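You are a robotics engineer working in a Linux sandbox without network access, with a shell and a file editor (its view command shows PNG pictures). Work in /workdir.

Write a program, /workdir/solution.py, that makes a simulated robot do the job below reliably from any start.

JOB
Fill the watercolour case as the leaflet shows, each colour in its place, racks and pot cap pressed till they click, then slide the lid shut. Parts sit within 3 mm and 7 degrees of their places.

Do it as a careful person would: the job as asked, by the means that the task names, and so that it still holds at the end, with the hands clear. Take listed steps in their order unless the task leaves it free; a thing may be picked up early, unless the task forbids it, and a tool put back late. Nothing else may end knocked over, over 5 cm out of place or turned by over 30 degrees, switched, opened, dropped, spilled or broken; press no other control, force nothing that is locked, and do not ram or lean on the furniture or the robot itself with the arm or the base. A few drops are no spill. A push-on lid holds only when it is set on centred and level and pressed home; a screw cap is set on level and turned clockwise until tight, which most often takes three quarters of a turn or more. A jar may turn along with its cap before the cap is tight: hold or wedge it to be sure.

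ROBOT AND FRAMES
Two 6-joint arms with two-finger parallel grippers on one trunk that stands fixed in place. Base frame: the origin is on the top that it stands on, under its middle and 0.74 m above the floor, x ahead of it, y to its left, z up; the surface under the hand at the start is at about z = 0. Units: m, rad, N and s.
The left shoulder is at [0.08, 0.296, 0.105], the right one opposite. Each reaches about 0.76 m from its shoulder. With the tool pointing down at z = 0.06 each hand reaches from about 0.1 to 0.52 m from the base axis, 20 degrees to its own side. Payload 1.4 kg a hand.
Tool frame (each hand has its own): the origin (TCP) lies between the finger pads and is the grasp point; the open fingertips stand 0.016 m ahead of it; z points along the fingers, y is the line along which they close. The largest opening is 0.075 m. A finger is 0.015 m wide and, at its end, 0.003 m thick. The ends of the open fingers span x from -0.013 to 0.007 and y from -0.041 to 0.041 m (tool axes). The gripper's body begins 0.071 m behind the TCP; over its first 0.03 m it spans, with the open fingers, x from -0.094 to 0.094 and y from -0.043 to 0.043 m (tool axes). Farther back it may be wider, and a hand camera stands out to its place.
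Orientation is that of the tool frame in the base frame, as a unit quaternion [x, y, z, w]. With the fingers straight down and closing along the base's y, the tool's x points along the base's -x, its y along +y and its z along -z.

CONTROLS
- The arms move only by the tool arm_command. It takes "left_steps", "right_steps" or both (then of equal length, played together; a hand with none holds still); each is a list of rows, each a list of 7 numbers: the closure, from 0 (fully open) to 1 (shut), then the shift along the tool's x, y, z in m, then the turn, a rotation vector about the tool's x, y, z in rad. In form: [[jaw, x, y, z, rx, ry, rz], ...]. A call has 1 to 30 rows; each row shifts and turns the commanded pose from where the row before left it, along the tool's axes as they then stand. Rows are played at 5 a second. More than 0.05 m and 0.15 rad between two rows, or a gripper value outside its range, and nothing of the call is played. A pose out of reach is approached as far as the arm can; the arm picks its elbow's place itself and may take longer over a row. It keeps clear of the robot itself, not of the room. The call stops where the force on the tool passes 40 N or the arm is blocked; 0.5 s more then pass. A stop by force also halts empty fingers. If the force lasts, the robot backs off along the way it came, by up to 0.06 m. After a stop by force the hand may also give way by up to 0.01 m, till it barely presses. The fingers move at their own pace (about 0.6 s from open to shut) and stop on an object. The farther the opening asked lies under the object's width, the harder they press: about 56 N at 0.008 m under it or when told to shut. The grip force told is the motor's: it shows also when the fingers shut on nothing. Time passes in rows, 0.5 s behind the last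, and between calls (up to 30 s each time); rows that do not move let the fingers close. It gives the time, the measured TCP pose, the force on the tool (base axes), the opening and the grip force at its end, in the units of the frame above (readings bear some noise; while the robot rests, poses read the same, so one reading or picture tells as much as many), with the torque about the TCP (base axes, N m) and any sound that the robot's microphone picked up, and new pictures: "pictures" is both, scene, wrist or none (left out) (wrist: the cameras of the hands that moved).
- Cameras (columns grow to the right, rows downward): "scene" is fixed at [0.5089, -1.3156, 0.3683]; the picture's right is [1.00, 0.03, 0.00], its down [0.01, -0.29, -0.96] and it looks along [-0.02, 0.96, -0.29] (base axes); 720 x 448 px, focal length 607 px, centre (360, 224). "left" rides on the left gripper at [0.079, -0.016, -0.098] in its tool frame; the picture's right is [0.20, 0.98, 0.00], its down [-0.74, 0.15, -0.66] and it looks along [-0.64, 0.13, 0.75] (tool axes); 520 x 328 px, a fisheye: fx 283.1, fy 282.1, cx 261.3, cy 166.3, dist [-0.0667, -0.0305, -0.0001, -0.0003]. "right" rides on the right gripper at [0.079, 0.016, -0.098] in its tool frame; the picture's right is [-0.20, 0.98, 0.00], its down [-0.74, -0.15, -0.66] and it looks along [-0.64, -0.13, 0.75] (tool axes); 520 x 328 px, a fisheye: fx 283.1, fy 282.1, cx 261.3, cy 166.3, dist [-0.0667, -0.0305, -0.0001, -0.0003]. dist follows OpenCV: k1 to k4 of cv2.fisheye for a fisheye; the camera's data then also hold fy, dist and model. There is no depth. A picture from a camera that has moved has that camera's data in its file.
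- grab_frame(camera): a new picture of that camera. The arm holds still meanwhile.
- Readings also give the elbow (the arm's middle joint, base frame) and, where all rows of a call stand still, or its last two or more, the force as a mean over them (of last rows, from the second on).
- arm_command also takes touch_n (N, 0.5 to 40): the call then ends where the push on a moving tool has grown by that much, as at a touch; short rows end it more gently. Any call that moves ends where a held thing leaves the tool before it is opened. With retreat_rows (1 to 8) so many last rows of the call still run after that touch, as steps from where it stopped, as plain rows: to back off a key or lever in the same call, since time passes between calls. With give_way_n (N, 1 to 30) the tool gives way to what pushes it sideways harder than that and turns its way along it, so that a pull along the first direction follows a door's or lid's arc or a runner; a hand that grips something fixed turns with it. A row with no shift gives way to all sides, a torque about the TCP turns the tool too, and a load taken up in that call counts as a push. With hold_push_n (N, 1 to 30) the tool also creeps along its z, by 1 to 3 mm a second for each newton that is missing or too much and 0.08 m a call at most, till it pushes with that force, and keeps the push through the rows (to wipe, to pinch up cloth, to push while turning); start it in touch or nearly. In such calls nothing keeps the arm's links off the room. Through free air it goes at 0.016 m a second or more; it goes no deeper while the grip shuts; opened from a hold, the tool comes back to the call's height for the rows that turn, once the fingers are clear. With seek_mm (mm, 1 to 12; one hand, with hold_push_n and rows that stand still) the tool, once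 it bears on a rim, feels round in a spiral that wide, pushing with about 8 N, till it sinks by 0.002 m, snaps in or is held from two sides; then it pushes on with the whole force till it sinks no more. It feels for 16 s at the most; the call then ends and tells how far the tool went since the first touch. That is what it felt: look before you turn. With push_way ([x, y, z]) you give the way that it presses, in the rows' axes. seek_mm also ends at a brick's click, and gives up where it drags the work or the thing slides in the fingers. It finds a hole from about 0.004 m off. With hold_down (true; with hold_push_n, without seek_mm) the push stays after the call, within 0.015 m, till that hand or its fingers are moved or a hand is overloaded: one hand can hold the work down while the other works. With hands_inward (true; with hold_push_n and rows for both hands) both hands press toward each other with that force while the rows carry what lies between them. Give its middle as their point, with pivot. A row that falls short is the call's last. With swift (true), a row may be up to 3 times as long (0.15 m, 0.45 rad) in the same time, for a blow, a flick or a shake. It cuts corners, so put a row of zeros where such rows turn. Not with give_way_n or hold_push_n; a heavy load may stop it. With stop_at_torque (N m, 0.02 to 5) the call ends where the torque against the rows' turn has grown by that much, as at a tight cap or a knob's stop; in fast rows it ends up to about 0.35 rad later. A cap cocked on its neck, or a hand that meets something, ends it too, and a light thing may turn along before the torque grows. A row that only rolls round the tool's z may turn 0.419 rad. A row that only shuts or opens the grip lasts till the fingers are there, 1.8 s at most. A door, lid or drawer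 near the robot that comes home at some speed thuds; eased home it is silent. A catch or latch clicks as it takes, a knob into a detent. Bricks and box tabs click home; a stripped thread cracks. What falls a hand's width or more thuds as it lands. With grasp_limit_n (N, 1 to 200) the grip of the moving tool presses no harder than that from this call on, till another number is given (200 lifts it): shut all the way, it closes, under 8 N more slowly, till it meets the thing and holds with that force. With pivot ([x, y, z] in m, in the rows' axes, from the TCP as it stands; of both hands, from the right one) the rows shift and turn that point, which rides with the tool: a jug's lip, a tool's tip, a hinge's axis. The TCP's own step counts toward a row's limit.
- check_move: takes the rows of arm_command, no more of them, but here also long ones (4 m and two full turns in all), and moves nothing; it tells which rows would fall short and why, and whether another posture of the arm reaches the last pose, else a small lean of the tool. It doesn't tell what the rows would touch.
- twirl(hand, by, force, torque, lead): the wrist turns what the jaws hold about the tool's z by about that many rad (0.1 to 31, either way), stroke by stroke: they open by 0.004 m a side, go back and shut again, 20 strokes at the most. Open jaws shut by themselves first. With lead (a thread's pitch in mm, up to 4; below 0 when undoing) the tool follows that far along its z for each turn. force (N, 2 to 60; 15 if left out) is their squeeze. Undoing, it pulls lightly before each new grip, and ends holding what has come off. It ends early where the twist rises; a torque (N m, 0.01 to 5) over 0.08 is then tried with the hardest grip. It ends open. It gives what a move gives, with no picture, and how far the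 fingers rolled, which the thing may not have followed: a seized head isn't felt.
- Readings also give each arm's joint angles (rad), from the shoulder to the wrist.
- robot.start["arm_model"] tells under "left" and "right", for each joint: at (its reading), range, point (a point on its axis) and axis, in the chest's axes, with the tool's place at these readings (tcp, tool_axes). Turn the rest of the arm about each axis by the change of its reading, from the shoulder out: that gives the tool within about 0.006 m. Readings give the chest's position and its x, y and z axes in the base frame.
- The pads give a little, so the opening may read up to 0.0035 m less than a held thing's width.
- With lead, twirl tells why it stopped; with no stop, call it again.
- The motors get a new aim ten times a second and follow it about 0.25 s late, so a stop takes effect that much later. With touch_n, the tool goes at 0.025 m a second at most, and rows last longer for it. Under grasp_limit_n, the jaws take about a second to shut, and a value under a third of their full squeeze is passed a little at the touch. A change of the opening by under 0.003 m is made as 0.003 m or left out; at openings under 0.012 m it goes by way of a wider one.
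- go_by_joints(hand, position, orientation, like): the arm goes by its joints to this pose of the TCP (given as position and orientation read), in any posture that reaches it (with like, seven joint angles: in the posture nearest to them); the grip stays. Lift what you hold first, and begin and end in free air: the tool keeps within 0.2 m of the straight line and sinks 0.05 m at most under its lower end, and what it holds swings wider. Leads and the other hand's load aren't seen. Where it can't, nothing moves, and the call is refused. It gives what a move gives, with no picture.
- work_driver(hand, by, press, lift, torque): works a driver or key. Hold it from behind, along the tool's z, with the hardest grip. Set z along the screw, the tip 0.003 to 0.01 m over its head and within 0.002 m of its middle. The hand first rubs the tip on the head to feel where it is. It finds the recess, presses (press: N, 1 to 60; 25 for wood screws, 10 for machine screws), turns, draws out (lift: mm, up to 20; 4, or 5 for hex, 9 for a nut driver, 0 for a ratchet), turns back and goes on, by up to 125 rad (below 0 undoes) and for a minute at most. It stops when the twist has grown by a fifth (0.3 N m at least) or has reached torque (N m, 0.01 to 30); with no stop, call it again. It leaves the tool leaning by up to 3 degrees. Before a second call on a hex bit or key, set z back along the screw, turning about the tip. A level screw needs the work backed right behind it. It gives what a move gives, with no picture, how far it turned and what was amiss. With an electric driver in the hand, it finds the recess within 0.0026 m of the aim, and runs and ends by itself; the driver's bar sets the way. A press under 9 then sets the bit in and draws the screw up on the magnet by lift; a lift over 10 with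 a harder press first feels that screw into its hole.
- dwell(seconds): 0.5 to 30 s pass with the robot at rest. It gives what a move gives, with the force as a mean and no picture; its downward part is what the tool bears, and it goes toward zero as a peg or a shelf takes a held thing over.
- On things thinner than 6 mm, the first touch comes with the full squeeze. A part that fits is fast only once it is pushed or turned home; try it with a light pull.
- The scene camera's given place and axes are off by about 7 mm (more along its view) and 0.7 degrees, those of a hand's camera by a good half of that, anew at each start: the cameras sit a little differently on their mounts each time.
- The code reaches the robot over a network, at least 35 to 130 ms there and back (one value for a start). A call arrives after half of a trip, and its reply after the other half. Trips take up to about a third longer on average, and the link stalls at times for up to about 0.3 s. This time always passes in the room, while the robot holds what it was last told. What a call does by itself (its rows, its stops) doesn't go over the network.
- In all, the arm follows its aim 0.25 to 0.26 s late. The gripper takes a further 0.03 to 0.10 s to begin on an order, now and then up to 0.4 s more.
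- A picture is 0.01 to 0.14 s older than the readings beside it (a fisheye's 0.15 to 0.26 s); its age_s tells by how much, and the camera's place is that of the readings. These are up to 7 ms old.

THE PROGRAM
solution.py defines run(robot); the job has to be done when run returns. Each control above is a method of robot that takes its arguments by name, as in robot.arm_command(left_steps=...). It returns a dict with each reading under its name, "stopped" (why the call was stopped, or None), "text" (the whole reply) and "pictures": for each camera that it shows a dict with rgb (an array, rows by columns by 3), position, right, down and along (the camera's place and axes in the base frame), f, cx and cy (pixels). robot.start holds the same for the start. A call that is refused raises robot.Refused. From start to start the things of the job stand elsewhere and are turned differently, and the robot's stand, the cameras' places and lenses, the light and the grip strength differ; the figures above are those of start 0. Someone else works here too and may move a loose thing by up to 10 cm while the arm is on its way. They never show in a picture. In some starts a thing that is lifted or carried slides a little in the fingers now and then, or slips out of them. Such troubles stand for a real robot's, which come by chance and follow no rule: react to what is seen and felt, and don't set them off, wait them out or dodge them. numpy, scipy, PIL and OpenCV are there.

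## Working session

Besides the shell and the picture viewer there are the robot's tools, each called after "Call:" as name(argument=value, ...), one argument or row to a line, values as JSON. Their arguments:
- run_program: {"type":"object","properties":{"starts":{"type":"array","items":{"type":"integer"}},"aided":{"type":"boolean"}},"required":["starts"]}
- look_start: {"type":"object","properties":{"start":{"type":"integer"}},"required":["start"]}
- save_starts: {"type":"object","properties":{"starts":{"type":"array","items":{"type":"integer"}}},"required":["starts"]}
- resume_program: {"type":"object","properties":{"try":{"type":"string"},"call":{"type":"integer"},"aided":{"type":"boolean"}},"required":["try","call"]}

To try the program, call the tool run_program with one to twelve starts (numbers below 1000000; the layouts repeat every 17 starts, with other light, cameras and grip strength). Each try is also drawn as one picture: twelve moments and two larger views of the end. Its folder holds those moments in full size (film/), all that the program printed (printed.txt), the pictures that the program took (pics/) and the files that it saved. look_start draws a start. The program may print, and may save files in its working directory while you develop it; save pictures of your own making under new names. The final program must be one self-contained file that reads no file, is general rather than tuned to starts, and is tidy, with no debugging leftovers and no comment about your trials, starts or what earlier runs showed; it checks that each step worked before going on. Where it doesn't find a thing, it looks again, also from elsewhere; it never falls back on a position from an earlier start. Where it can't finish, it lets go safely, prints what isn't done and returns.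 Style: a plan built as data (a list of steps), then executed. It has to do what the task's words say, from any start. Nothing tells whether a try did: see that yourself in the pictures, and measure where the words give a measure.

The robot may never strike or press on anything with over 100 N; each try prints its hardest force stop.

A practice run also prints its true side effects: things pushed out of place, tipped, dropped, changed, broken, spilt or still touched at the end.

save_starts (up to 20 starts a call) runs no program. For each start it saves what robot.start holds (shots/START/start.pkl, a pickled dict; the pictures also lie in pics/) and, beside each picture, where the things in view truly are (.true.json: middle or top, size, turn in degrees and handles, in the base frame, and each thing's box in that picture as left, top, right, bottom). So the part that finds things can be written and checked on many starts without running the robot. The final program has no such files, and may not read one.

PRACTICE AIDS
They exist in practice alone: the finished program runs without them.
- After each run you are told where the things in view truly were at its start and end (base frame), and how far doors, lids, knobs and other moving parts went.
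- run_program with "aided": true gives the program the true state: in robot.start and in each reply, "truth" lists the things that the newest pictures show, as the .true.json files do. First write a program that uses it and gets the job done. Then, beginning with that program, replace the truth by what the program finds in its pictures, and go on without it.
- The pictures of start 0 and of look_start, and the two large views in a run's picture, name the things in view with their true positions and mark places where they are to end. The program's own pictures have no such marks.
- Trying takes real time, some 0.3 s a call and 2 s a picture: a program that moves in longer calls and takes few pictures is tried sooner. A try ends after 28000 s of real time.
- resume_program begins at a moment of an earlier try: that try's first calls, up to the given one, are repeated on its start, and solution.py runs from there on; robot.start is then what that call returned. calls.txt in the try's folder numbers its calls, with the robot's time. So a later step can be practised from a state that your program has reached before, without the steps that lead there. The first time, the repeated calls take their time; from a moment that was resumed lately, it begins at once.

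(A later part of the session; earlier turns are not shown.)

View /workdir/pics/a.png

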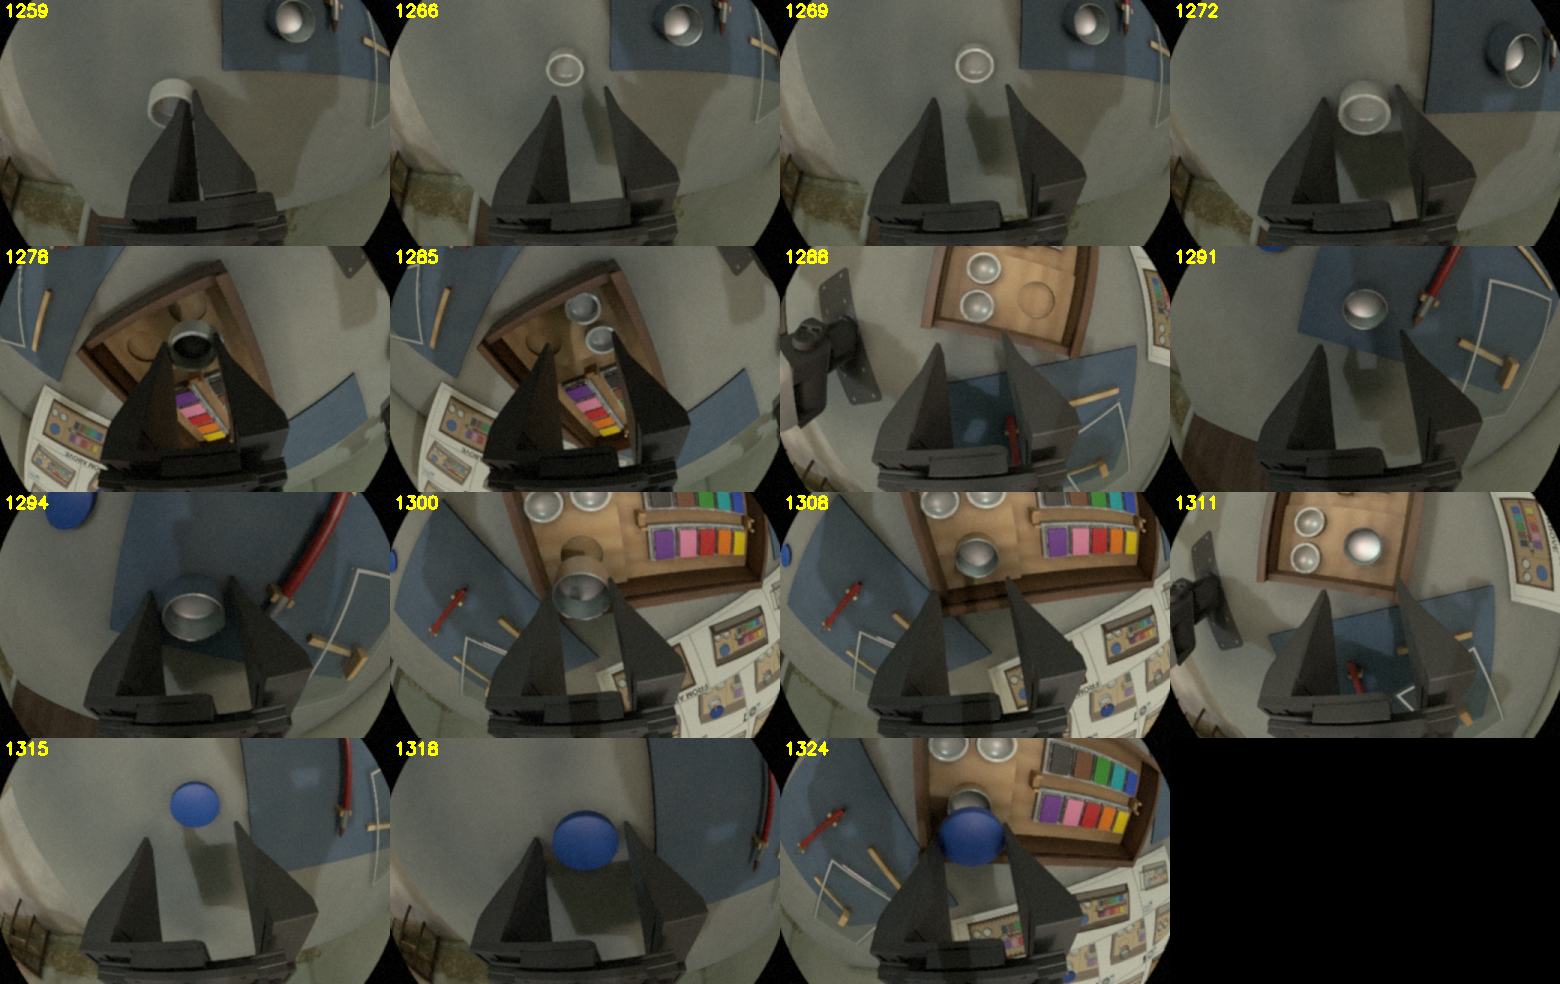

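```bash
cd /workdir && cat vw.py | head -40; ls runs | grep "^07[1-9]\|^069" | tr '\n' ' '; ls runs/079_start228 | tr '\n' ' '; grep -n "^POT\|POT =\|POT," src/*.py | head -4; grep -n "def sample" -A8 src/*.py
```

```text
# vw.py RUN [-s scale] [-c cols] [-z half] [-n] calls... : logged views with overlays -> pics/a.png
from dbg import *
KN={k.name:k for k in KINDS}
def rundir(r): return r if '/' in str(r) else sorted(glob.glob('/workdir/runs/%s*'%r))[0]
def views_of(r):
    L=pickle.load(open(rundir(r)+'/log.pkl','rb'));out={}
    for e in L['views']:
        v=View(dict(rgb=e['rgb'] if e['rgb'].ndim==3 else cv2.imdecode(e['rgb'],1),f=e['focal'][0],fy=e['focal'][1],cx=e['centre'][0],cy=e['centre'][1],dist=e['dist'],position=e['T'][:3,3],right=e['T'][:3,0],down=e['T'][:3,1],along=e['T'][:3,2]))
        v.balance(e['gain']);v.blocked=np.unpackbits(e['blocked'])[:v.blocked.size].reshape(v.blocked.shape)>0;v.tool,v.gap,v.e=e['tool'],e['gap'],e;out[e['call']]=v
    return out,L['log']
def crop(im,v,p,half,sc):
    u,r=(v.project(p)*sc).astype(int);h=int(half*sc);u=np.clip(u,h,im.shape[1]-h);r=np.clip(r,min(h,im.shape[0]//2),im.shape[0]-min(h,im.shape[0]//2))
    return im[max(r-h,0):r+h,u-h:u+h]
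if __name__=='__main__':
    import argparse
    ap=argparse.ArgumentParser();ap.add_argument('run');ap.add_argument('calls',nargs='*',type=int);ap.add_argument('-s',type=float,default=1);ap.add_argument('-c',type=int,default=2);ap.add_argument('-z',type=int,default=0);ap.add_argument('-n',action='store_true')
    a=ap.parse_intermixed_args();V,_=views_of(a.run);ims=[]
    for c in a.calls or V:
        v=V[c];im=canvas(v,a.s,.8)
        if not a.n:
            for k,T,col in v.e['parts']:
                if k!=v.e['held'] or norm(T[:3,3]-(v.tool@v.e['hold'])[:3,3])>.2: overlay(im,v,KN[k].wire,T,a.s)
            if v.e['held']: overlay(im,v,KN[v.e['held']].wire,v.tool@v.e['hold'],a.s,(255,0,255))
            overlay(im,v,case_wire,v.e['case'],a.s,(0,255,255))
        if a.z: im=crop(im,v,apply(v.tool,(0,0,.016)),a.z,a.s).copy()
        cv2.putText(im,str(c),(4,16),0,.55,(0,255,255),2);ims.append(im)
    sheet(ims,a.c)
069_start200 069_start201 069_start202 069_start203 069_start204 069_start205 069_start206 069_start207 069_start208 069_start209 069_start210 069_start211 071_start212 071_start213 071_start214 071_start215 071_start216 071_start217 071_start218 071_start219 071_start220 071_start221 071_start222 071_start223 073_start215 074_start215 075_start215 076_start224 076_start225 076_start226 076_start227 077_start224 078_start224 079_start228 079_start229 079_start230 079_start231 079_start232 079_start233 079_start234 079_start235 079_start236 079_start237 079_start238 079_start239 calls.txt ck_s0.pkl ck_s1.pkl ck_s10.pkl ck_s11.pkl ck_s12.pkl ck_s13.pkl ck_s14.pkl ck_s15.pkl ck_s16.pkl ck_s17.pkl ck_s18.pkl ck_s19.pkl ck_s2.pkl ck_s20.pkl ck_s21.pkl ck_s22.pkl ck_s23.pkl ck_s24.pkl ck_s3.pkl ck_s4.pkl ck_s5.pkl ck_s6.pkl ck_s7.pkl ck_s8.pkl ck_s9.pkl ck_t0.pkl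 ck_t1.pkl ck_t2.pkl ck_t3.pkl film film.png log.pkl notes.txt pics printed.txt solution.py src/b_vision.py:157:POT_SEAT, WELL_SEATS = (83, 27.8), ((64, -30.1), (102, -30.1))
src/b_vision.py:261:WELL, POT, CAP = (16.2, 17), (18.8, 24), (21.1, 8.8)
src/b_vision.py:289:    return cylinder_wire(*POT, eye, ANY)
src/f_parts.py:83:POT_KIND = Kind("pot", 1, pot_wire, [upright(19, 19, 24)], rot_z(ALL_ROUND), (ON_SIDE,))
src/b_vision.py:80:def sample(image, pixels, how=cv2.INTER_LINEAR):
src/b_vision.py-81-    grid = np.float32(pixels if pixels.ndim == 3 else pixels[None])
src/b_vision.py-82-    values = cv2.remap(image, grid[..., 0], grid[..., 1], how, borderMode=cv2.BORDER_REPLICATE)
src/b_vision.py-83-    return values if pixels.ndim == 3 else values[0]
src/b_vision.py-84-
src/b_vision.py-85-
src/b_vision.py-86-def warmth(tone):
src/b_vision.py-87-    """Log of red over blue: above zero on wood, below it on the boards."""
src/b_vision.py-88-    return 2 * np.log(tone[..., 0] / tone[..., 2])
```

```bash
cd /workdir && cat > t186.py <<'E'
from pv import *
from multiprocessing import Pool
lib.note=lambda *a:None
def rough(view,T):
    x,y=combinations(around(1,0.08),around(1,0.08)); k=np.hypot(x,y)<1; x,y=x[k],y[k]
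    px=view.project(apply(T,np.c_[0.015*x,0.015*y,0.024+0*x])); s=view.sees(px)
    if s.mean()<0.85: return None
    t=np.log(sample(cv2.GaussianBlur(view.tone,(0,0),1),px).mean(1))[s]; x,y=x[s],y[s]
    A=np.c_[1+0*x,x,y,x*x,x*y,y*y]; r=t-A@np.linalg.lstsq(A,t,rcond=None)[0]
    A=A[:,:3]; r1=t-A@np.linalg.lstsq(A,t,rcond=None)[0]
    return r.std(),r1.std()
def refit(v,T,reach):
    T=sweep(v,pot_wire,T,reach,0,0.019)
    return close_fit(v,POT_KIND,pot_wire,T,np.diag([0.003,0.003,0.003,.004,.004,.05])**2,(6,4,2.5))
def one(r):
    try: V,_=views_of(r)
    except Exception as e: return []
    out=[]
    for c,v in V.items():
        P={k:T for k,T,col in v.e['parts']}
        if 'pot' not in P or v.e['held'] in('pot','cap'): continue
        T=P['pot']; m=apply(T,POT_KIND.middle)
        if 'cap' in P and norm((P['cap']-T)[:2,3])<0.03: continue
        if T[2,2]<.9 or unit(v.eye-m)[2]<.6 or norm(v.eye-m)>.22 or norm((apply(v.tool,(0,0,0))-m)[:2])>0.09: continue
        f=refit(v,T,0.012)
        if f.score<.4: continue
        a=rough(v,f.T)
        if a:
            im=crop(canvas(v,1,.8),v,m+.012*UP,50,1).copy()
            out.append((a,r,c,f.score,unit(v.eye-m)[2],im))
    return out
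if __name__=='__main__':
    runs=[os.path.basename(p) for p in sorted(glob.glob('runs/0*')) if os.path.exists(p+'/log.pkl') and os.path.basename(p)[:3] in('069','071','076','079','067','066','065')]
    R=sum(Pool(8).map(one,runs),[]); R.sort(key=lambda x:x[0][0])
    print(len(runs),len(R),np.percentile([x[0][0] for x in R],(0,1,5,20,50,90)).round(3).tolist(),np.percentile([x[0][1] for x in R],(0,1,5,20,50,90)).round(3).tolist())
    ims=[]
    for a,r,c,s,st,im in R[:24]:
        im=cv2.resize(im,(200,200));cv2.putText(im,'%.3f %.3f'%a,(2,14),0,.5,(0,255,255),1);cv2.putText(im,'%s %d'%(r[-3:],c),(2,194),0,.5,(0,255,255),1);ims.append(im)
    for n in (1857,1860,1863,1876,1879,1840):
        v=pic('081_start250',n)
        px={1857:(263,148),1860:(257,94),1863:(262,160),1876:(262,97),1879:(264,75),1840:(258,78)}[n]
        z={1876:.0364,1879:.0364,1840:.024}.get(n,.029)
        g=np.c_[(*combinations(around(.8,.001),around(.8,.001)),)]; g=np.c_[g,0*g[:,0]+z]; g=g[norm(g-v.eye)<.3]
        p=g[norm(v.project(g)-px).argmin()]
        f=refit(v,pose(p-.024*UP),.004); a=rough(v,f.T); print(n,round(f.score,2),a)
        ims.append(cv2.resize(crop(canvas(v,1,.8),v,p,50,1).copy(),(200,200)))
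    sheet(ims,6)
E
./build.sh dev.py x20.py >/dev/null; time python3 t186.py
```

```text
Traceback (most recent call last):
  File "/workdir/t186.py", line 33, in <module>
    runs=[os.path.basename(p) for p in sorted(glob.glob('runs/0*')) if os.path.exists(p+'/log.pkl') and os.path.basename(p)[:3] in('069','071','076','079','067','066','065')]
                                                                       ^^
NameError: name 'os' is not defined. Did you forget to import 'os'?

real	0m0.417s
user	0m0.519s
sys	0m0.039s
```

View /workdir/pics/a.png

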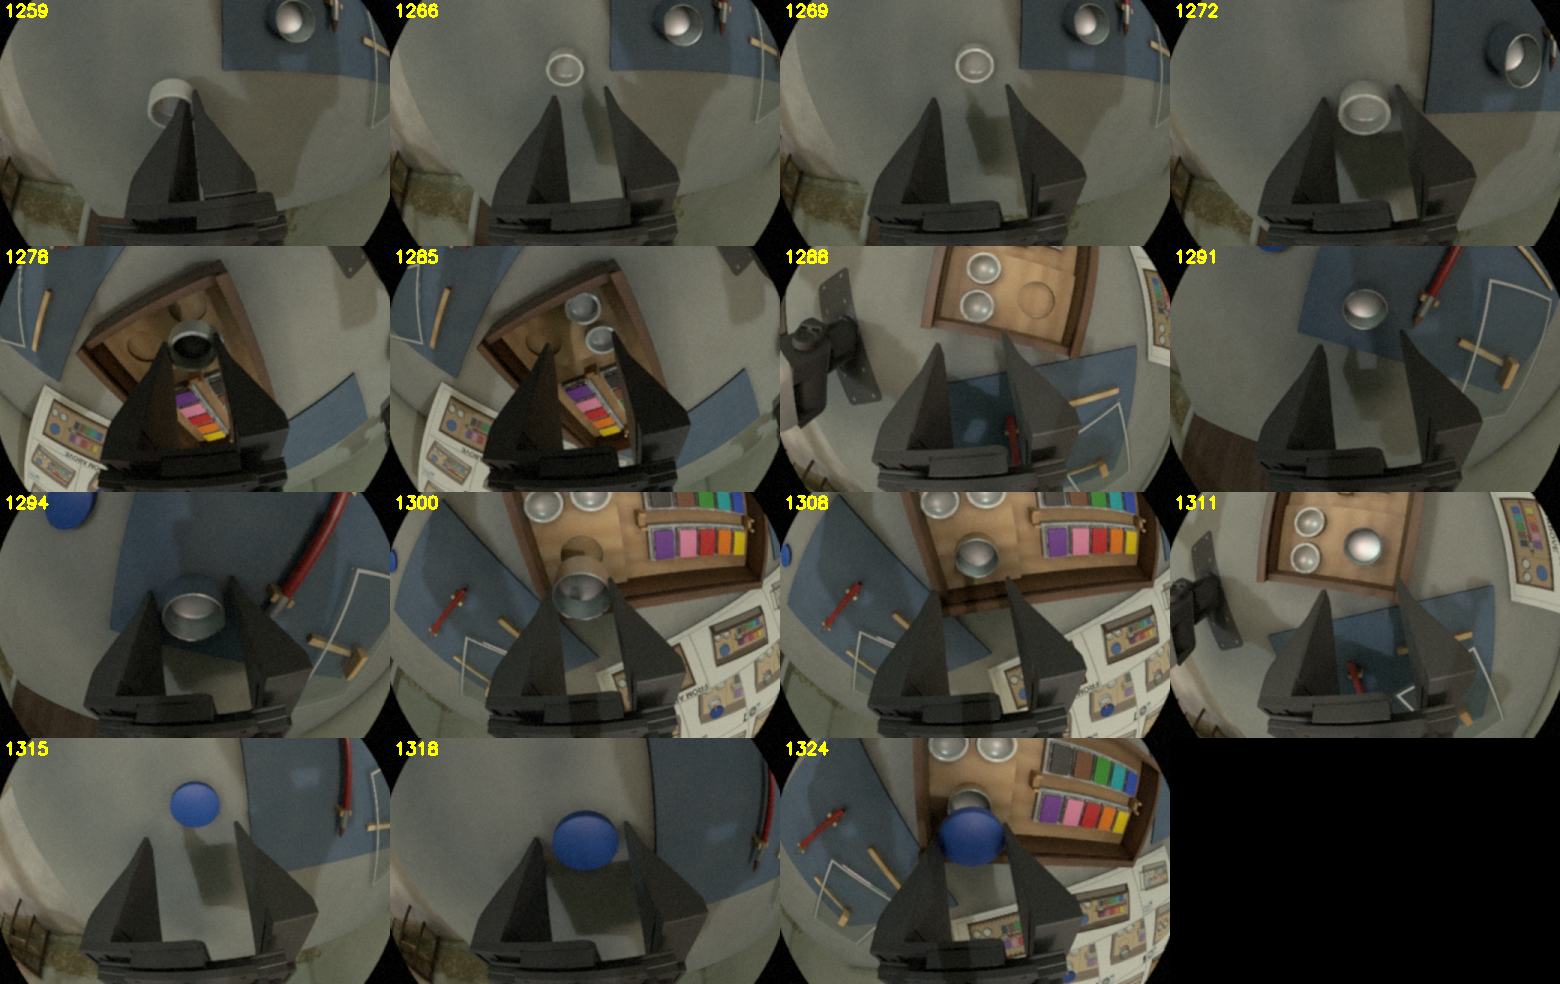

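```bash
cd /workdir && sed -i '1a import os' t186.py && time python3 t186.py
```

```text
Still running in the background as job /tmp/bash_jobs.1000/00c804fa2d79 (pid 8861).
```

```bash
cd /workdir && kill -- -$(cat /tmp/bash_jobs.1000/00c804fa2d79/pid); nproc; cat /tmp/bash_jobs.1000/00c804fa2d79/stdout /tmp/bash_jobs.1000/00c804fa2d79/stderr | head; cat > t187.py <<'E'
from t186 import *
import time
t=time.time(); R=one('079_start228'); print(time.time()-t,[(x[0],x[2]) for x in R])
E
timeout 40 python3 t187.py
```

```text
2
1.1735777854919434 [((np.float64(0.03227236467643692), np.float64(0.15843496543943408)), 645), ((np.float64(0.12531993547648806), np.float64(0.18889940370366579)), 648), ((np.float64(0.03191116044832846), np.float64(0.16103044627075536)), 1005), ((np.float64(0.0974407479348886), np.float64(0.1692411368360206)), 1008), ((np.float64(0.08598134436146089), np.float64(0.18048445504577776)), 1225), ((np.float64(0.0799122770461343), np.float64(0.1422862424565184)), 1228), ((np.float64(0.1158801756776493), np.float64(0.1628119364888467)), 1242), ((np.float64(0.020873346162306367), np.float64(0.13709982098914564)), 1245)]
```

```bash
cd /workdir && sed -i 's/sum(Pool(8).map(one,runs),\[\])/sum(map(one,runs),[])/; s/,.067.,.066.,.065.//' t186.py && time timeout 120 python3 t186.py
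```

```text
38 351 [0.017, 0.021, 0.027, 0.047, 0.079, 0.116] [0.022, 0.037, 0.051, 0.117, 0.146, 0.182]
1857 0.98 (np.float64(0.008175383873934816), np.float64(0.012933918900187726))
1860 0.75 (np.float64(0.005123980800916243), np.float64(0.012013066294105436))
1863 0.76 (np.float64(0.011469310650540429), np.float64(0.017801305518881996))
1876 0.72 (np.float64(0.00894925770484824), np.float64(0.017250055898202162))
1879 0.99 (np.float64(0.0031420850271000455), np.float64(0.004109519825908914))
1840 0.33 (np.float64(0.008846071623996317), np.float64(0.00997130797694607))
real	0m30.720s
user	0m30.430s
sys	0m0.996s
```

View /workdir/pics/a.png

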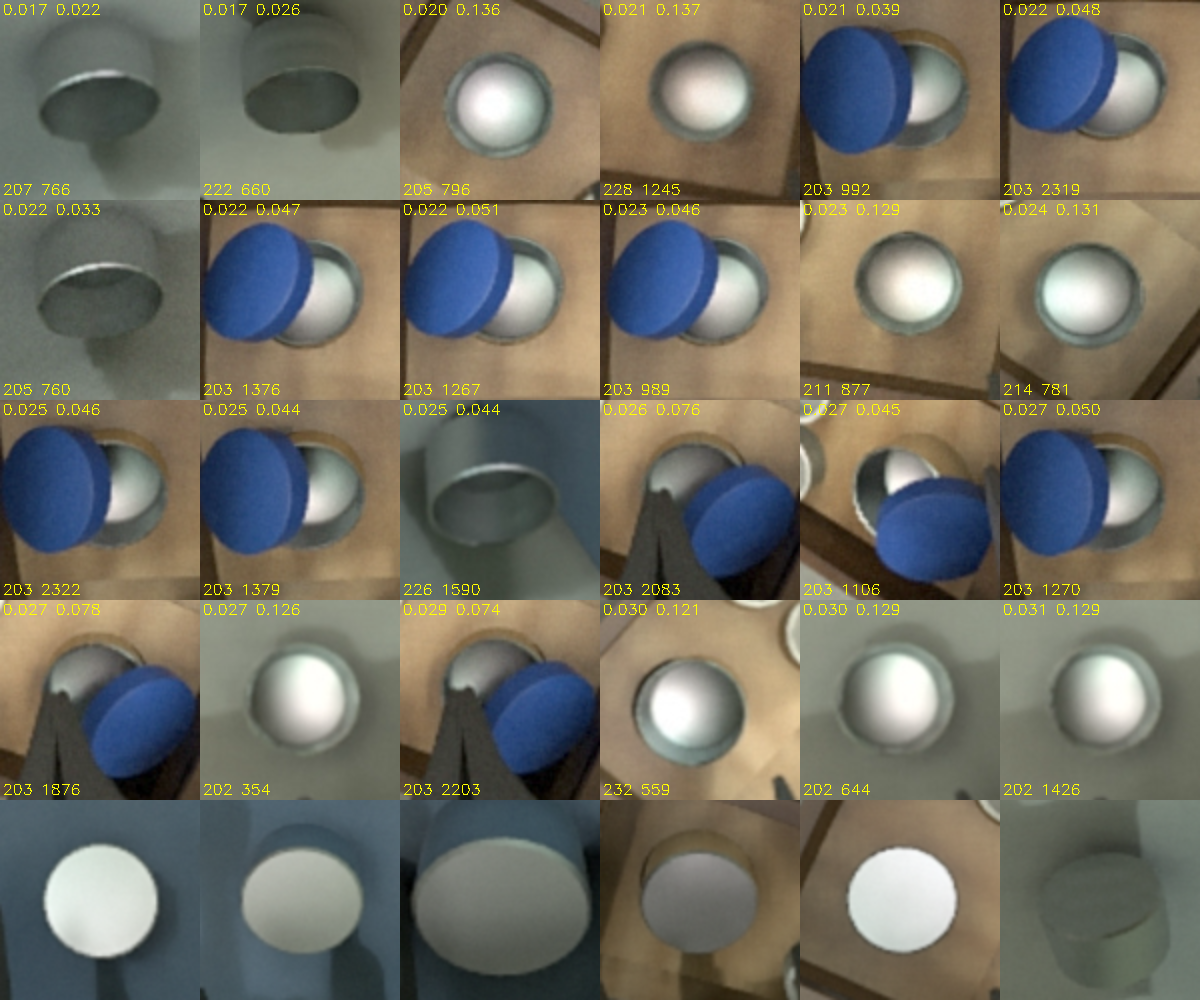

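```bash
cd /workdir && cat > t187.py <<'E'
from t186 import *
runs=[os.path.basename(p) for p in sorted(glob.glob('runs/0*')) if os.path.exists(p+'/log.pkl') and os.path.basename(p)[:3] in('069','071','076','079') and p[-3:]!='203']
R=sum(map(one,runs),[])
for lo,hi in((.6,.7),(.7,.75),(.75,.8),(.8,.9),(.9,1.01)):
    a=sorted(round(float(x[0][1]),3) for x in R if lo<=x[4]<hi); print(lo,len(a),a[:6])
E
timeout 100 python3 t187.py; grep -n "clicks\|heard" src/*.py | cut -c1-170; sed -n 1,258p src/d_arm.py | grep -n "def load" -A14; grep -n "def self_gap" -A22 src/*.py; grep -n "^def arm_balls" -A22 src/*.py
```

```text
0.6 26 [0.022, 0.026, 0.033, 0.035, 0.044, 0.046]
0.7 8 [0.039, 0.052, 0.087, 0.089, 0.096, 0.098]
0.75 33 [0.07, 0.086, 0.108, 0.113, 0.119, 0.12]
0.8 81 [0.059, 0.066, 0.067, 0.073, 0.077, 0.081]
0.9 179 [0.08, 0.088, 0.106, 0.106, 0.11, 0.111]
src/d_arm.py:31:        self.clicks = 0                 # of parts that it heard click home, less those that it heard pop out
src/d_arm.py:57:        heard = reply.get("heard") or ""
src/d_arm.py:58:        self.clicks += heard.count("snap") - heard.count("pop")
src/l_worker.py:49:        self.due = 0        # how many clicks should have been heard
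src/l_worker.py:53:    def clicks(self):
src/l_worker.py:54:        return sum(arm.clicks for arm in self.arms)
src/l_worker.py:298:        """Press on a seated part with the shut fingers, harder and harder, till it clicks."""
src/l_worker.py:299:        room, options, clicks = self.room, [], self.clicks
src/l_worker.py:312:            if self.clicks <= clicks:
src/l_worker.py:314:                note("press", force, between(touch, arm.tool), arm.force, arm.reply.get("heard"))
src/l_worker.py:323:            if self.clicks < self.due:
src/l_worker.py:325:        heard, self.due = self.clicks >= self.due, min(self.clicks, self.due)
src/l_worker.py:326:        return heard
89:    def load(self):
90-        """Balls round what is held, in the tool frame."""
91-        return None if self.held is None else placed(self.hold, self.held.kind.balls)
92-
93-    @property
94-    def empty(self):
95-        """Whether the fingers have shut farther than what they took would let them."""
96-        return self.gap < max(self.grasp.width - 0.005, 0.001)
97-
98-    def friction(self, q):
99-        """How far a moving motor trails its aim."""
100-        shoulder, _, wrist = np.abs(levers(q))
101-        return 0.001 * self.rub * (7, np.clip(66 * shoulder - 2, 8, 30), 18, 13 + 35 * wrist, 13, 14)
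102-
103-    def strain(self, q, point, force):
src/d_arm.py:125:    def self_gap(self, q, gap):
src/d_arm.py-126-        """How clear of the robot itself the hand is for the controller, which goes by the motors' angles."""
src/d_arm.py-127-        upper, _, tool = arm_balls(self.nominal_root, q - self.bend(q))
src/d_arm.py-128-        hand = placed(tool, hand_balls(self.side, gap))
src/d_arm.py-129-        foot = (box_distance(hand[..., :3] - self.nominal_root * (1, 1, 0), -FOOT, FOOT) - hand[..., 3]).min(-1)
src/d_arm.py-130-        return np.min([foot, ball_gap(hand, upper[..., 2:, :]), ball_gap(hand, MAST_BALLS[:10])], 0)
src/d_arm.py-131-
src/d_arm.py-132-    def balls(self):
src/d_arm.py-133-        upper, fore, tool = arm_balls(self.root, self.q)
src/d_arm.py-134-        return np.vstack([upper, fore, placed(tool, hand_balls(self.side, self.gap))])
src/d_arm.py-135-
src/d_arm.py-136-    def outline(self, q):
src/d_arm.py-137-        """Fewer and larger balls round the arm at some angles."""
src/d_arm.py-138-        upper, fore, tool = arm_balls(self.root, q)
src/d_arm.py-139-        return np.vstack([upper, fore, placed(tool, HAND_OUTLINE)])
src/d_arm.py-140-
src/d_arm.py-141-    def reach(self, tools):
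src/d_arm.py-142-        """The angles for poses of the tool, which are leant outward about the pads where the elbow or the wrist needs it."""
src/d_arm.py-143-        pads = apply(tools, PAD)
src/d_arm.py-144-        axes = np.cross(unit((pads - self.root) * (1, 1, 0)), UP)
src/d_arm.py-145-        q = inverse(self.root, pose(pads) @ rot(np.multiply.outer(np.arange(0, 0.25, 0.005), axes)) @ pose(-pads) @ tools)
src/d_arm.py-146-        motor = q - self.bend(q)
src/d_arm.py-147-        able = (motor[..., 2] > JOINT_LOW[2] + 0.13) * (1 + (motor[..., 3] < JOINT_HIGH[3] - 0.05))
src/a_geometry.py:256:def arm_balls(root, q):
src/a_geometry.py-257-    """Balls round the pillar and upper arm, balls round the forearm and wrist, and the tool pose."""
src/a_geometry.py-258-    base, shoulder, elbow, pitch, _, _, tool = links(root, q)
src/a_geometry.py-259-    upper = np.concatenate([placed(base, PILLAR_BALLS), placed(shoulder, UPPER_BALLS)], -2)
src/a_geometry.py-260-    return upper, np.concatenate([placed(elbow, FORE_BALLS), placed(pitch, MOTOR_BALLS)], -2), tool
src/a_geometry.py-261-
```

```bash
cd /workdir && grep -n "^CASE_LENGTH\|^CASE_WALLS\|^GROOVE\|^FLOOR" -A2 src/b_vision.py | cut -c1-200; sed -n 40,113p src/h_survey.py | grep -n "def scan" -A32; grep -n "def scan" src/*.py; grep -n "def glide" -A28 src/d_arm.py; grep -n "^def ball_gap" -A6 src/*.py; cat t185.py | head -30
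```

```text
154:CASE_LENGTH, CASE_WIDTH, CASE_HEIGHT = 128, 75, 51
155-INNER_LENGTH, INNER_WIDTH, SILL, FLOOR, DECK, DECK_EDGE = 120, 65, 41.6, 13, 18.4, 44
156:GROOVE = (42.7, 47.2)
157-POT_SEAT, WELL_SEATS = (83, 27.8), ((64, -30.1), (102, -30.1))
158-RACK_SEATS = ((-41.7, 26), (-41.7, -26))
159:CASE_WALLS = [((-CASE_LENGTH, INNER_WIDTH, 0), (CASE_LENGTH, CASE_WIDTH, CASE_HEIGHT)),
160-              ((-CASE_LENGTH, -CASE_WIDTH, 0), (CASE_LENGTH, -INNER_WIDTH, CASE_HEIGHT)),
161-              ((-CASE_LENGTH, -CASE_WIDTH, 0), (-INNER_LENGTH, CASE_WIDTH, CASE_HEIGHT)),
src/h_survey.py:10:def scan(room, arm, points, least, gaps=None):
209:    def glide(self, *targets, pace=0.012, **options):
210-        """Lead the tool along straight lines through poses."""
211-        poses = [self.tool]
212-        for T in targets:
213-            start, step = poses[-1], between(poses[-1], T)
214-            shares = np.linspace(0, 1, 2 + int(max(norm(step[:3]), 0.15 * norm(step[3:])) / max(0.9 * pace, 0.005)))
215-            poses += [nudge(start, share * step) for share in shares[1:]]
216-        self.follow(self.reach(np.array(poses[1:])), pace, **options)
217-
218-    def miss(self, T):
219-        """Where the pads are, from where they would be at a pose and in its axes."""
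220-        return apply(inv(T) @ self.tool, PAD) - PAD
221-
222-    def settle(self, T, allowed):
223-        """Make up, joint by joint, for what the friction has left of the way to a pose; False if the pads stay too far off."""
224-        for _ in range(3):
225-            if np.all(np.abs(self.miss(T)) < allowed) or np.abs(self.lag()).max() > 3.5:
226-                break
227-            step = self.reach(T[None])[0] - self.q
228-            way = np.sign(step) * (np.abs(step) > 0.0015)
229-            stuck = np.maximum(0.7 - way * self.lag(), 0) * self.friction(self.q) + (1 - way * self.way) * PLAY
230-            self.play([self.aim + step + way * stuck], 0.012, still=2)
231-            note("settle", self.miss(T) / MM, np.round(step * 1000), np.round(self.lag(), 1))
232-        return np.all(np.abs(self.miss(T)) < allowed)
233-
234-    def push(self, force, point=PAD, **options):
235-        """Aim the motors so that a point of the tool bears on what it touches with a force."""
236-        strain = self.strain(self.q, point, force)
237-        self.play([self.motor - self.droop(self.q) + strain + np.clip(strain, -self.friction(self.q), self.friction(self.q))], **options)
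src/a_geometry.py:158:def ball_gap(balls, others):
src/a_geometry.py-159-    """The least gap between two sets of balls (x, y, z, radius)."""
src/a_geometry.py-160-    apart = norm(balls[..., :, None, :3] - others[..., None, :, :3])
src/a_geometry.py-161-    return (apart - balls[..., :, None, 3] - others[..., None, :, 3]).min((-1, -2))
src/a_geometry.py-162-
src/a_geometry.py-163-
src/a_geometry.py-164-def placed(T, balls):
from dl import *
import glob,os,re
np.set_printoptions(precision=1,suppress=True,linewidth=200)
for d in sorted(glob.glob('runs/07[169]_start*')):
    r=os.path.basename(d)
    N=open(d+'/notes.txt').read().split('\n')
    lays=[l for l in N if ' lay ' in l]
    if not lays: continue
    c=int(lays[-1].split()[0]); L=pickle.load(open(d+'/log.pkl','rb'))
    v=[e for e in L['views'] if e['call']>c][0]
    T=[T for k,T,_ in v['parts'] if k=='brush'][0]
    off=between(shift(-.0413,0,.031),inv(v['case'])@T)
    sits=[l for l in N if 'SITS brush' in l]
    print(r[:3],r[-3:],len(lays),re.findall(r'\[.*?\]',lays[-1])[0],'release',mm(off),[re.findall(r'\[.*?\]',s)[:2] for s in sits][-1:])
```

```bash
cd /workdir && sed -n 10,36p src/h_survey.py; cat > p1.py <<'E'
from ed import *
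# pot's way up
sub('src/f_parts.py','''rot_z(ALL_ROUND), (ON_SIDE,))
CAP''','''rot_z(ALL_ROUND), (ON_SIDE,), mouth=17.5)
CAP''')
sub('src/k_handler.py','''def openness(view, kind, T, hidden):
    """From 0 to 1, how much the upper end of an upright hollow part looks open; None if too little of it shows."""
''','''def mottling(view, kind, T, hidden):
    """How far the tone over a round part's upper end departs from an even slope; None without a clear look from above."""
    disc = np.c_[(*combinations(around(1, 0.08), around(1, 0.08), [1]),)]
    disc = disc[norm(disc[:, :2]) < 1]
    points = apply(T, disc * (0.015, 0.015, 2 * kind.half[2]))
    pixels = view.project(points)
    shown = view.sees(pixels) & ~hidden(points, view.eye)
    if shown.mean() < 0.85 or unit(view.eye - apply(T, kind.middle))[2] < 0.75:
        return None
    tones = np.log(sample(cv2.GaussianBlur(view.tone, (0, 0), 1), pixels[shown]).mean(1))
    return np.std(tones - disc[shown] @ np.linalg.lstsq(disc[shown], tones, rcond=None)[0])


def openness(view, kind, T, hidden):
    """From 0 to 1, how much the upper end of an upright hollow part looks open; None if too little of it shows."""
    if kind is POT_KIND:    # its rim is too thin to show, but its closed end is plain
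        return None if (seen := mottling(view, kind, T, hidden)) is None else ramp(seen, 0.015, 0.065)
''')
sub('src/l_worker.py','''                score, off = self.seen_off(part.kind, seat, self.aligned(views))
                if len(views) > 1 and score > least and norm(off[:2]) < MM * beside and off[2] < MM * over:
                    return True
''','''                aligned = self.aligned(views)
                score, off = self.seen_off(part.kind, seat, aligned)
                if len(views) > 1 and score > least and norm(off[:2]) < MM * beside and off[2] < MM * over:
                    return not self.upside_down(part.kind, seat, aligned)
''')
sub('src/l_worker.py','''    def seen_off(self, kind, seat, views):''','''    def upside_down(self, kind, seat, views):
        """Whether the pot is meant, and aligned views show its closed end above its seat."""
        seen = [openness(view, kind, self.room.case.T @ seat, self.room.behind_walls) for view in views if kind is POT_KIND]
        note("  open", seen)
        return max([share for share in seen if share is not None], default=1) < 0.33

    def seen_off(self, kind, seat, views):''')
# press only what may be loose
sub('src/l_worker.py','''        """Press the racks and the cap, the nearest first, while a click is due; False if it doesn't come."""
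        parts = [part for part in self.room.parts if part.kind in CLICKING_KINDS and part.seat is not None]
        for part in sorted(parts, key=lambda part: norm(part.middle - self.busy.tool[:3, 3])):
            if self.clicks < self.due:
                self.press(part)
        heard, self.due = self.clicks >= self.due, min(self.clicks, self.due)
''','''        """While a click is due, press the last clicking part, or all if one has popped out; False if the click doesn't come."""
        parts = [part for part in self.done.values() if part is not None and part.kind in CLICKING_KINDS]
        pops, self.pops = self.pops, sum(arm.pops for arm in self.arms)
        for part in sorted(parts if self.pops > pops else parts[-1:], key=lambda part: norm(part.middle - self.busy.tool[:3, 3])):
            if self.clicks < self.due:
                self.press(part)
        heard, self.due = self.clicks >= self.due, min(self.clicks, self.due)
''')
sub('src/l_worker.py','''        self.misfits = []''','''        self.pops = 0       # how many parts that were heard to pop out have been seen to
        self.misfits = []''')
sub('src/d_arm.py','''        self.clicks = 0                 # of parts that it heard click home, less those that it heard pop out''','''        self.clicks, self.pops = 0, 0   # how many parts it heard click home, and pop out''')
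sub('src/d_arm.py','''        self.clicks += heard.count("snap") - heard.count("pop")''','''        self.clicks, self.pops = self.clicks + heard.count("snap"), self.pops + heard.count("pop")''')
sub('src/l_worker.py','sum(arm.clicks for arm in self.arms)','sum(arm.clicks - arm.pops for arm in self.arms)')
# held things against the arm itself
sub('src/g_room.py','''        other = other.outline(self.parked(other) if planning else other.q)
''','''        other = other.outline(self.parked(other) if planning else other.q)
        own = arm.self_gap(q, gap)
        if load is not None:
            own = np.minimum(own, ball_gap(hand[..., :len(load), :], upper))
''')
sub('src/g_room.py','2 * arm.self_gap(q, gap), 0.7','2 * own, 0.7')
sub('src/l_worker.py','''        for _ in range(4):
            self.spot_held(arm, view)
            case, hold''','''        for _ in range(6):
            self.spot_held(arm, view)
            case, hold''')
# brush
s=open('src/l_worker.py').read()
a=s.index('    def lay_in('); b=s.index('    def press(self')
s=s[:a]+'''    def lay_in(self, arm, step, equal, view):
        """Feel for the end wall with the brush's butt, line the brush up in its forks, push it up to that wall and lay it down."""
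        forks = MM * np.array([[-69, 0, 0], [68, 0, 0]])
        self.spot_held(arm, view)
        seat = self.spot_case(view) @ step.T

        def lead(*stations, **options):
            """Lead the brush through stations along and over its seat, in mm; gives how far off the seat it then is at the forks."""
            arm.glide(*[seat @ shift(MM * x, 0, MM * z) @ equal @ inv(arm.hold) for x, z in stations], **options)
            off = apply(inv(seat) @ arm.tool @ arm.hold @ inv(equal), forks) - forks
            note("lay", stations[-1], off.ravel() / MM, truth("brush", step.seat), arm.force)
            return off

        lead((10, 33), (10, 15), still=2)
        for attempt in range(8):
            with suppress(Trouble):
                seat = self.spot_case(self.room.look(arm)) @ step.T
            wall = lead((2, 13), (-12, 10), pace=0.006, still=2)[0, 0]
            beside = np.abs(lead((0, 10), (0, 7), (0, 3), pace=0.006, still=2)[:, 1]).max()
            if beside < 0.0015 + 0.0002 * attempt:
                if lead((-12, 3), (-11, 0), pace=0.006, still=2)[0, 0] < min(wall + 0.005, 0.005 + 0.001 * attempt):
                    return self.let_go(arm, arm.grasp.width + 0.008)
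                lead((6, 3), pace=0.006)
            arm.glide(shift(z=0.012) @ arm.tool, still=2)
        raise Trouble("the brush would not line up with its forks")

'''+s[b:]
open('src/l_worker.py','w').write(s)
E
python3 p1.py && ./build.sh dev.py x20.py; grep -n "self.done\[\|return lid\|def click" -A1 src/l_worker.py src/m_plan.py | head; cat x22.t
```

```text
def scan(room, arm, points, least, gaps=None):
    """Take pictures until one more would show fewer than least points that need it."""
    choices = VIEWPOINTS + room.random.uniform(-1, 1, VIEWPOINTS.shape) * (0.08, 0, 0, 0, 0.12, 0.15)
    choices = choices[room.clearance(arm, choices, FULL_GAP, arm.load) > HEADROOM]
    shown, probe = [], arm.probe
    for q in choices:
        probe.T = forward(arm.root, q) @ arm.mount
        rays, seen = probe.eye - points, probe.sees(probe.project(points), probe.blocked | probe.cover_balls(room.bodies(arm, q)))
        if room.case is not None:
            seen &= ~room.behind_walls(points, probe.eye)
        shown.append(seen * ramp(norm(rays), 0.46, 0.38) * ramp(unit(rays)[:, 2], 0.55, 0.68))
    need, shown, chosen, views = np.ones(len(points)), np.array(shown), [], []
    while np.minimum(shown, need).sum(1).max() >= least:
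        best = np.minimum(shown, need).sum(1).argmax()
        chosen.append(best)
        need, shown[best] = np.maximum(need - 0.75 * shown[best], 0), 0
    while chosen:
        chosen.sort(key=lambda k: np.abs((choices[k] - arm.q) * (2, 1, 1, 1, 1, 0.7)).max())
        arm.opening = gaps[len(views) % len(gaps)] if gaps else arm.opening
        with suppress(Shortfall):
            room.travel(arm, choices[chosen.pop(0)], still=2)
            views.append(room.look(arm))
    return views


def bench_points(room, whole=False):
    """Points all over the part of the table where things are laid out, or over the whole of it."""
src/l_worker.py:54:    def clicks(self):
src/l_worker.py-55-        return sum(arm.clicks - arm.pops for arm in self.arms)
--
src/l_worker.py:339:    def click(self, step):
src/l_worker.py-340-        """Press the part that was put in last; without a click it has to be put in anew."""
--
src/l_worker.py:420:                return lid
src/l_worker.py-421-            path = shift(-np.linspace(0, short + 0.008, 3 + int(short / 0.012))) @ lid.seat
RESUME = ('@R', '@C')
def experiment(w):
    global QUIET
    QUIET = True
    for s in PLAN[@E:]: w.done[s.name] = None
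    w.misfits.clear()
    if RESUME[1][0] == 't': w.recover(False)
    global TRIES
    TRIES = 4
    left = work(w)
    print("LEFT", [s.name for s in left][:2], "real %.0f" % (_time.time() - T0))
```

```bash
cd /workdir && cat > p2.py <<'E'
from ed import *
sub('src/l_worker.py','''            wall = lead((2, 13), (-12, 10), pace=0.006, still=2)[0, 0]
            beside = np.abs(lead((0, 10), (0, 7), (0, 3), pace=0.006, still=2)[:, 1]).max()
            if beside < 0.0015 + 0.0002 * attempt:
                if lead((-12, 3), (-11, 0), pace=0.006, still=2)[0, 0] < min(wall + 0.005, 0.005 + 0.001 * attempt):
                    return self.let_go(arm, arm.grasp.width + 0.008)
                lead((6, 3), pace=0.006)
''','''            wall = lead((2, 13), (-12, 10), pace=0.006, still=2)[0, 0]
            x = min(wall, 0)
            if np.abs(lead((x + 3, 10), (x + 2, 7), (x, 3), pace=0.006, still=2)[:, 1]).max() < 1.5 + 0.2 * attempt:
                if lead((x - 11, 3), (x - 10, 0), pace=0.006, still=2)[0, 0] < min(wall, attempt) + 5:
                    return self.let_go(arm, arm.grasp.width + 0.008)
                lead((6, 3), pace=0.006)
''')
sub('src/l_worker.py','''            off = apply(inv(seat) @ arm.tool @ arm.hold @ inv(equal), forks) - forks
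            note("lay", stations[-1], off.ravel() / MM, truth("brush", step.seat), arm.force)
''','''            off = (apply(inv(seat) @ arm.tool @ arm.hold @ inv(equal), forks) - forks) / MM
            note("lay", np.array(stations[-1]), off.ravel(), truth("brush", step.seat), arm.force)
''')
sub('src/l_worker.py','''along and over its seat, in mm; gives how far off the seat it then is at the forks."""''','''along and over its seat; gives how far off it then is at the forks, all in mm."""''')
E
python3 p2.py; sed -i '1i Arm.pops = Worker.pops = 0' x22.t; ./build.sh dev.py x20.py; cat > t188.py <<'E'
from dl import *
import os,time
lib.note=lambda *a:None
np.set_printoptions(precision=1,suppress=True,linewidth=200)
# routes with the lid and the brush in hand; gaps of load to own arm in logged views
worst=[]
for p in sorted(glob.glob('runs/07[169]_start*')):
    r=os.path.basename(p)
    try: w=loadck(r,'s21')
    except Exception: continue
    L=pickle.load(open(p+'/log.pkl','rb')); row=[]
    for kind in (LID_KIND,BRUSH_KIND,RACK_KIND):
        E=[e for e in L['views'] if e['held']==kind.name]
        g=[]
        for e in E:
            arm=w.hands[0] if len(w.hands)==1 else None
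            for a in w.hands:
                if norm(e['tool']@a.mount-e['T']).max()<.01: arm=a
            if arm is None: continue
            q=inverse(arm.root,e['tool'][None])[0]
            up,_,tool=arm_balls(arm.root,q)
            g.append(ball_gap(placed(tool@e['hold'],kind.balls),up))
        row.append(min(g,default=np.nan)/MM)
    worst.append(row)
print(np.sort(worst,0)[:6])
for r in ('079_start228','079_start230','079_start233'):
    w=loadck(r,'s17'); pot=next(p for p in w.room.parts if p.kind is POT_KIND); w.room.parts.remove(pot)
    pl=free_places(w.room,pot,w.hands)[0]; pot.T=w.room.settled(POT_KIND,pl@POT_KIND.rests[0])@POT_KIND.overturn; w.room.parts.append(pot)
    t=time.time(); m=first_move(w.room,w.hands,pot,w.room.case.T@PLAN[17].T,w.hands)
    print(r,None if m is None else (m.arm.name,m.last,'end z-axis %.2f'%m.end[2,2]),'%.1fs'%(time.time()-t))
E
timeout 200 python3 t188.py; for r in runs/079_start2*; do echo -n "$(basename $r | cut -c10-):$(grep ' s20 ' $r/notes.txt | head -1| cut -d' ' -f1) "; done
```

```text
[[-16.3  57.3  46.6]
 [ 36.8  58.1  49.2]
 [ 58.8 114.4 111.4]
 [ 62.4 126.4 112.5]
 [ 62.9 126.8 114.2]
 [ 64.2 145.2 137.9]]
079_start228 ('right', False, 'end z-axis -0.34') 14.8s
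079_start230 ('left', False, 'end z-axis 0.00') 18.3s
079_start233 ('right', False, 'end z-axis -0.34') 5.2s
228:1277 229:675 230:591 231:849 232:694 233:751 234:771 235:1047 236:825 237:654 238:601 239: 
```

```bash
cd /workdir && ./rs.sh 079_start230 s20 23
```

```text
591 STEP brush s20 735s
```

Call:
resume_program(
  try="079_start230",
  call=591,
  aided=true,
)

```text
start 230: the program ran to its end; ended at 1328 s after 121 calls; force stops 0; side effects: none; picture: runs/082_start230/film.png
truly, at the start (base frame, m): watercolour case middle [0.352, 0.247, 0.026], turned 31.0 degrees; paint pan middle [0.197, 0.564, 0.012], turned -104.0 degrees; paint pan middle [0.349, 0.553, 0.013], turned 13.0 degrees; paint pan middle [0.203, 0.408, 0.013], turned 91.0 degrees; paint pan middle [0.376, 0.617, 0.013], turned -70.0 degrees; paint pan middle [0.272, 0.468, 0.013], turned -49.0 degrees; paint pan middle [0.508, 0.417, 0.013], turned -50.0 degrees; paint pan middle [0.204, 0.655, 0.013], turned -19.0 degrees; paint pan middle [0.453, 0.657, 0.013], turned -177.0 degrees; paint pan middle [0.132, 0.432, 0.007], turned -85.0 degrees; paint pan middle [0.407, 0.492, 0.013], turned -74.0 degrees; mixing well middle [0.254, -0.013, 0.015], turned 78.0 degrees; mixing well middle [0.117, -0.051, 0.009], turned 151.0 degrees; rinsing pot middle [0.131, -0.177, 0.012], turned 52.0 degrees; travel brush middle [0.307, -0.071, 0.018], turned -90.0 degrees; sliding lid middle [0.433, -0.031, 0.025], turned 89.0 degrees
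truly, at the end (base frame, m): watercolour case middle [0.279, 0.192, 0.026], turned -107.0 degrees; paint pan middle [0.33, 0.271, 0.021], turned 73.0 degrees; paint pan middle [0.323, 0.248, 0.021], turned -107.0 degrees; paint pan middle [0.316, 0.225, 0.021], turned -107.0 degrees; paint pan middle [0.309, 0.202, 0.021], turned 73.0 degrees; paint pan middle [0.302, 0.179, 0.021], turned -107.0 degrees; paint pan middle [0.28, 0.285, 0.021], turned 73.0 degrees; paint pan middle [0.273, 0.262, 0.021], turned -107.0 degrees; paint pan middle [0.266, 0.239, 0.021], turned 73.0 degrees; paint pan middle [0.259, 0.216, 0.021], turned 73.0 degrees; paint pan middle [0.252, 0.193, 0.021], turned 73.0 degrees; mixing well middle [0.231, 0.139, 0.021], turned 31.0 degrees; mixing well middle [0.22, 0.102, 0.021], turned 137.0 degrees; rinsing pot middle [0.281, 0.104, 0.024], turned 52.0 degrees; travel brush middle [0.291, 0.229, 0.031], turned -106.0 degrees; sliding lid middle [0.277, 0.188, 0.053], turned -107.0 degrees
lid: the lid is not where it was
LEFT [] real 592
```

```bash
cd /workdir && grep " lay \|SITS\|TROUBLE\|RISE\|LID\|spot lid\|STEP\|==" runs/082_start230/notes.txt | cut -c1-170
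```

```text
591 STEP brush s20 371s
591 == brush left True cost 0.1 r 0.43 tilt 15>30 w 9 c 0.0
604 lay [10 15] [9066.4 920.2 14983.1 | 519.3 91.4 835.8] T(13.7 2.6 14.0 y1 t36) [-0.3  0.8  1.1]
606 lay [-12  10] [-5846.2 -144.4 9630.1 | -337.1 27.7 733.5] T(-0.0 -0.8 10.0 y1 t37) [3.1 2.3 0.1]
607 lay [-5.8  3. ] [-6278.4 109.6 3185.2 | -359.8 -14.6 165.8] T(-0.0 -0.8 2.0 y1 t37) [0.9 1.7 2.4]
608 lay [-15.8   0. ] [-5806.4 -437.8 6.5 | -340.6 -19.7 352.6] T(-0.5 -1.7 3.0 y0 t38) [1.7 0.9 3.7]
615 SITS brush [0.69, 0.47] [-2.1  1.6  4.5] T(-0.4 0.5 0.0 y0 t51)
615 STEP lid s21 451s
615 == slide case left 39
627 == lid right True cost 0.3 r 0.47 tilt 15>15 w 14 c 0.0
632 spot lid None ['0.19'] [4.2 -9.2 1.9 | -1.2 -0.4 -0.2] tilt 2
632 TROUBLE lid the lid is not where it was t0 503s
659 STEP lid None
659 == lid right True cost 0.6 r 0.45 tilt 8>8 w 14 c 0.0
664 spot lid None ['0.88'] [-0.5 -3.4 2.6 | -0.2 0.9 -0.2] tilt 0
666 spot lid None ['0.83'] [0.0 2.1 0.3 | -0.2 0.1 0.2] tilt 0
688 RISE 1.1
692 STEP shut the lid s22 570s
695 LID [121.0 0.7 -1.3 | -0.2 1.5 179.7] T(124.3 0.4 53.0 y0 t0) 0.64 0.81
695 == slide lid left 13
702 spot lid None ['0.93'] [-3.5 -5.1 -0.3 | -0.2 0.6 0.1] tilt 1
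704 spot lid None ['0.89'] [0.4 -1.1 0.1 | -0.3 -0.2 -0.1] tilt 1
712 LID [-1.1 -0.7 -0.5 | -0.1 0.5 0.1] T(4.4 -0.7 53.0 y0 t0) 0.65 0.89
```

```bash
cd /workdir && cp -r src bak/19_src && python3 final.py && cp final_solution.py solution.py && grep -c "" solution.py && grep -n "note(\|truth\|checkpoint" solution.py | head -3; grep -n "def lay_in" -A26 solution.py; grep -n "def upside_down" -A5 solution.py
```

```text
unused globals []
unused in rack_wire {'eye'}
unused methods []
unread attrs set()
3271 lines; longest 140 ; over 140: 0
[]
3271
3058:    def lay_in(self, arm, step, equal, view):
3059-        """Feel for the end wall with the brush's butt, line the brush up in its forks, push it up to that wall and lay it down."""
3060-        forks = MM * np.array([[-69, 0, 0], [68, 0, 0]])
3061-        self.spot_held(arm, view)
3062-        seat = self.spot_case(view) @ step.T
3063-
3064-        def lead(*stations, **options):
3065-            """Lead the brush through stations along and over its seat; gives how far off it then is at the forks, all in mm."""
3066-            arm.glide(*[seat @ shift(MM * x, 0, MM * z) @ equal @ inv(arm.hold) for x, z in stations], **options)
3067-            off = (apply(inv(seat) @ arm.tool @ arm.hold @ inv(equal), forks) - forks) / MM
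3068-            return off
3069-
3070-        lead((10, 33), (10, 15), still=2)
3071-        for attempt in range(8):
3072-            with suppress(Trouble):
3073-                seat = self.spot_case(self.room.look(arm)) @ step.T
3074-            wall = lead((2, 13), (-12, 10), pace=0.006, still=2)[0, 0]
3075-            x = min(wall, 0)
3076-            if np.abs(lead((x + 3, 10), (x + 2, 7), (x, 3), pace=0.006, still=2)[:, 1]).max() < 1.5 + 0.2 * attempt:
3077-                if lead((x - 11, 3), (x - 10, 0), pace=0.006, still=2)[0, 0] < min(wall, attempt) + 5:
3078-                    return self.let_go(arm, arm.grasp.width + 0.008)
3079-                lead((6, 3), pace=0.006)
3080-            arm.glide(shift(z=0.012) @ arm.tool, still=2)
3081-        raise Trouble("the brush would not line up with its forks")
3082-
3083-    def press(self, part):
3084-        """Press on a seated part with the shut fingers, harder and harder, till it clicks."""
2932:    def upside_down(self, kind, seat, views):
2933-        """Whether the pot is meant, and aligned views show its closed end above its seat."""
2934-        seen = [openness(view, kind, self.room.case.T @ seat, self.room.behind_walls) for view in views if kind is POT_KIND]
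2935-        return max([share for share in seen if share is not None], default=1) < 0.33
2936-
2937-    def seen_off(self, kind, seat, views):
```

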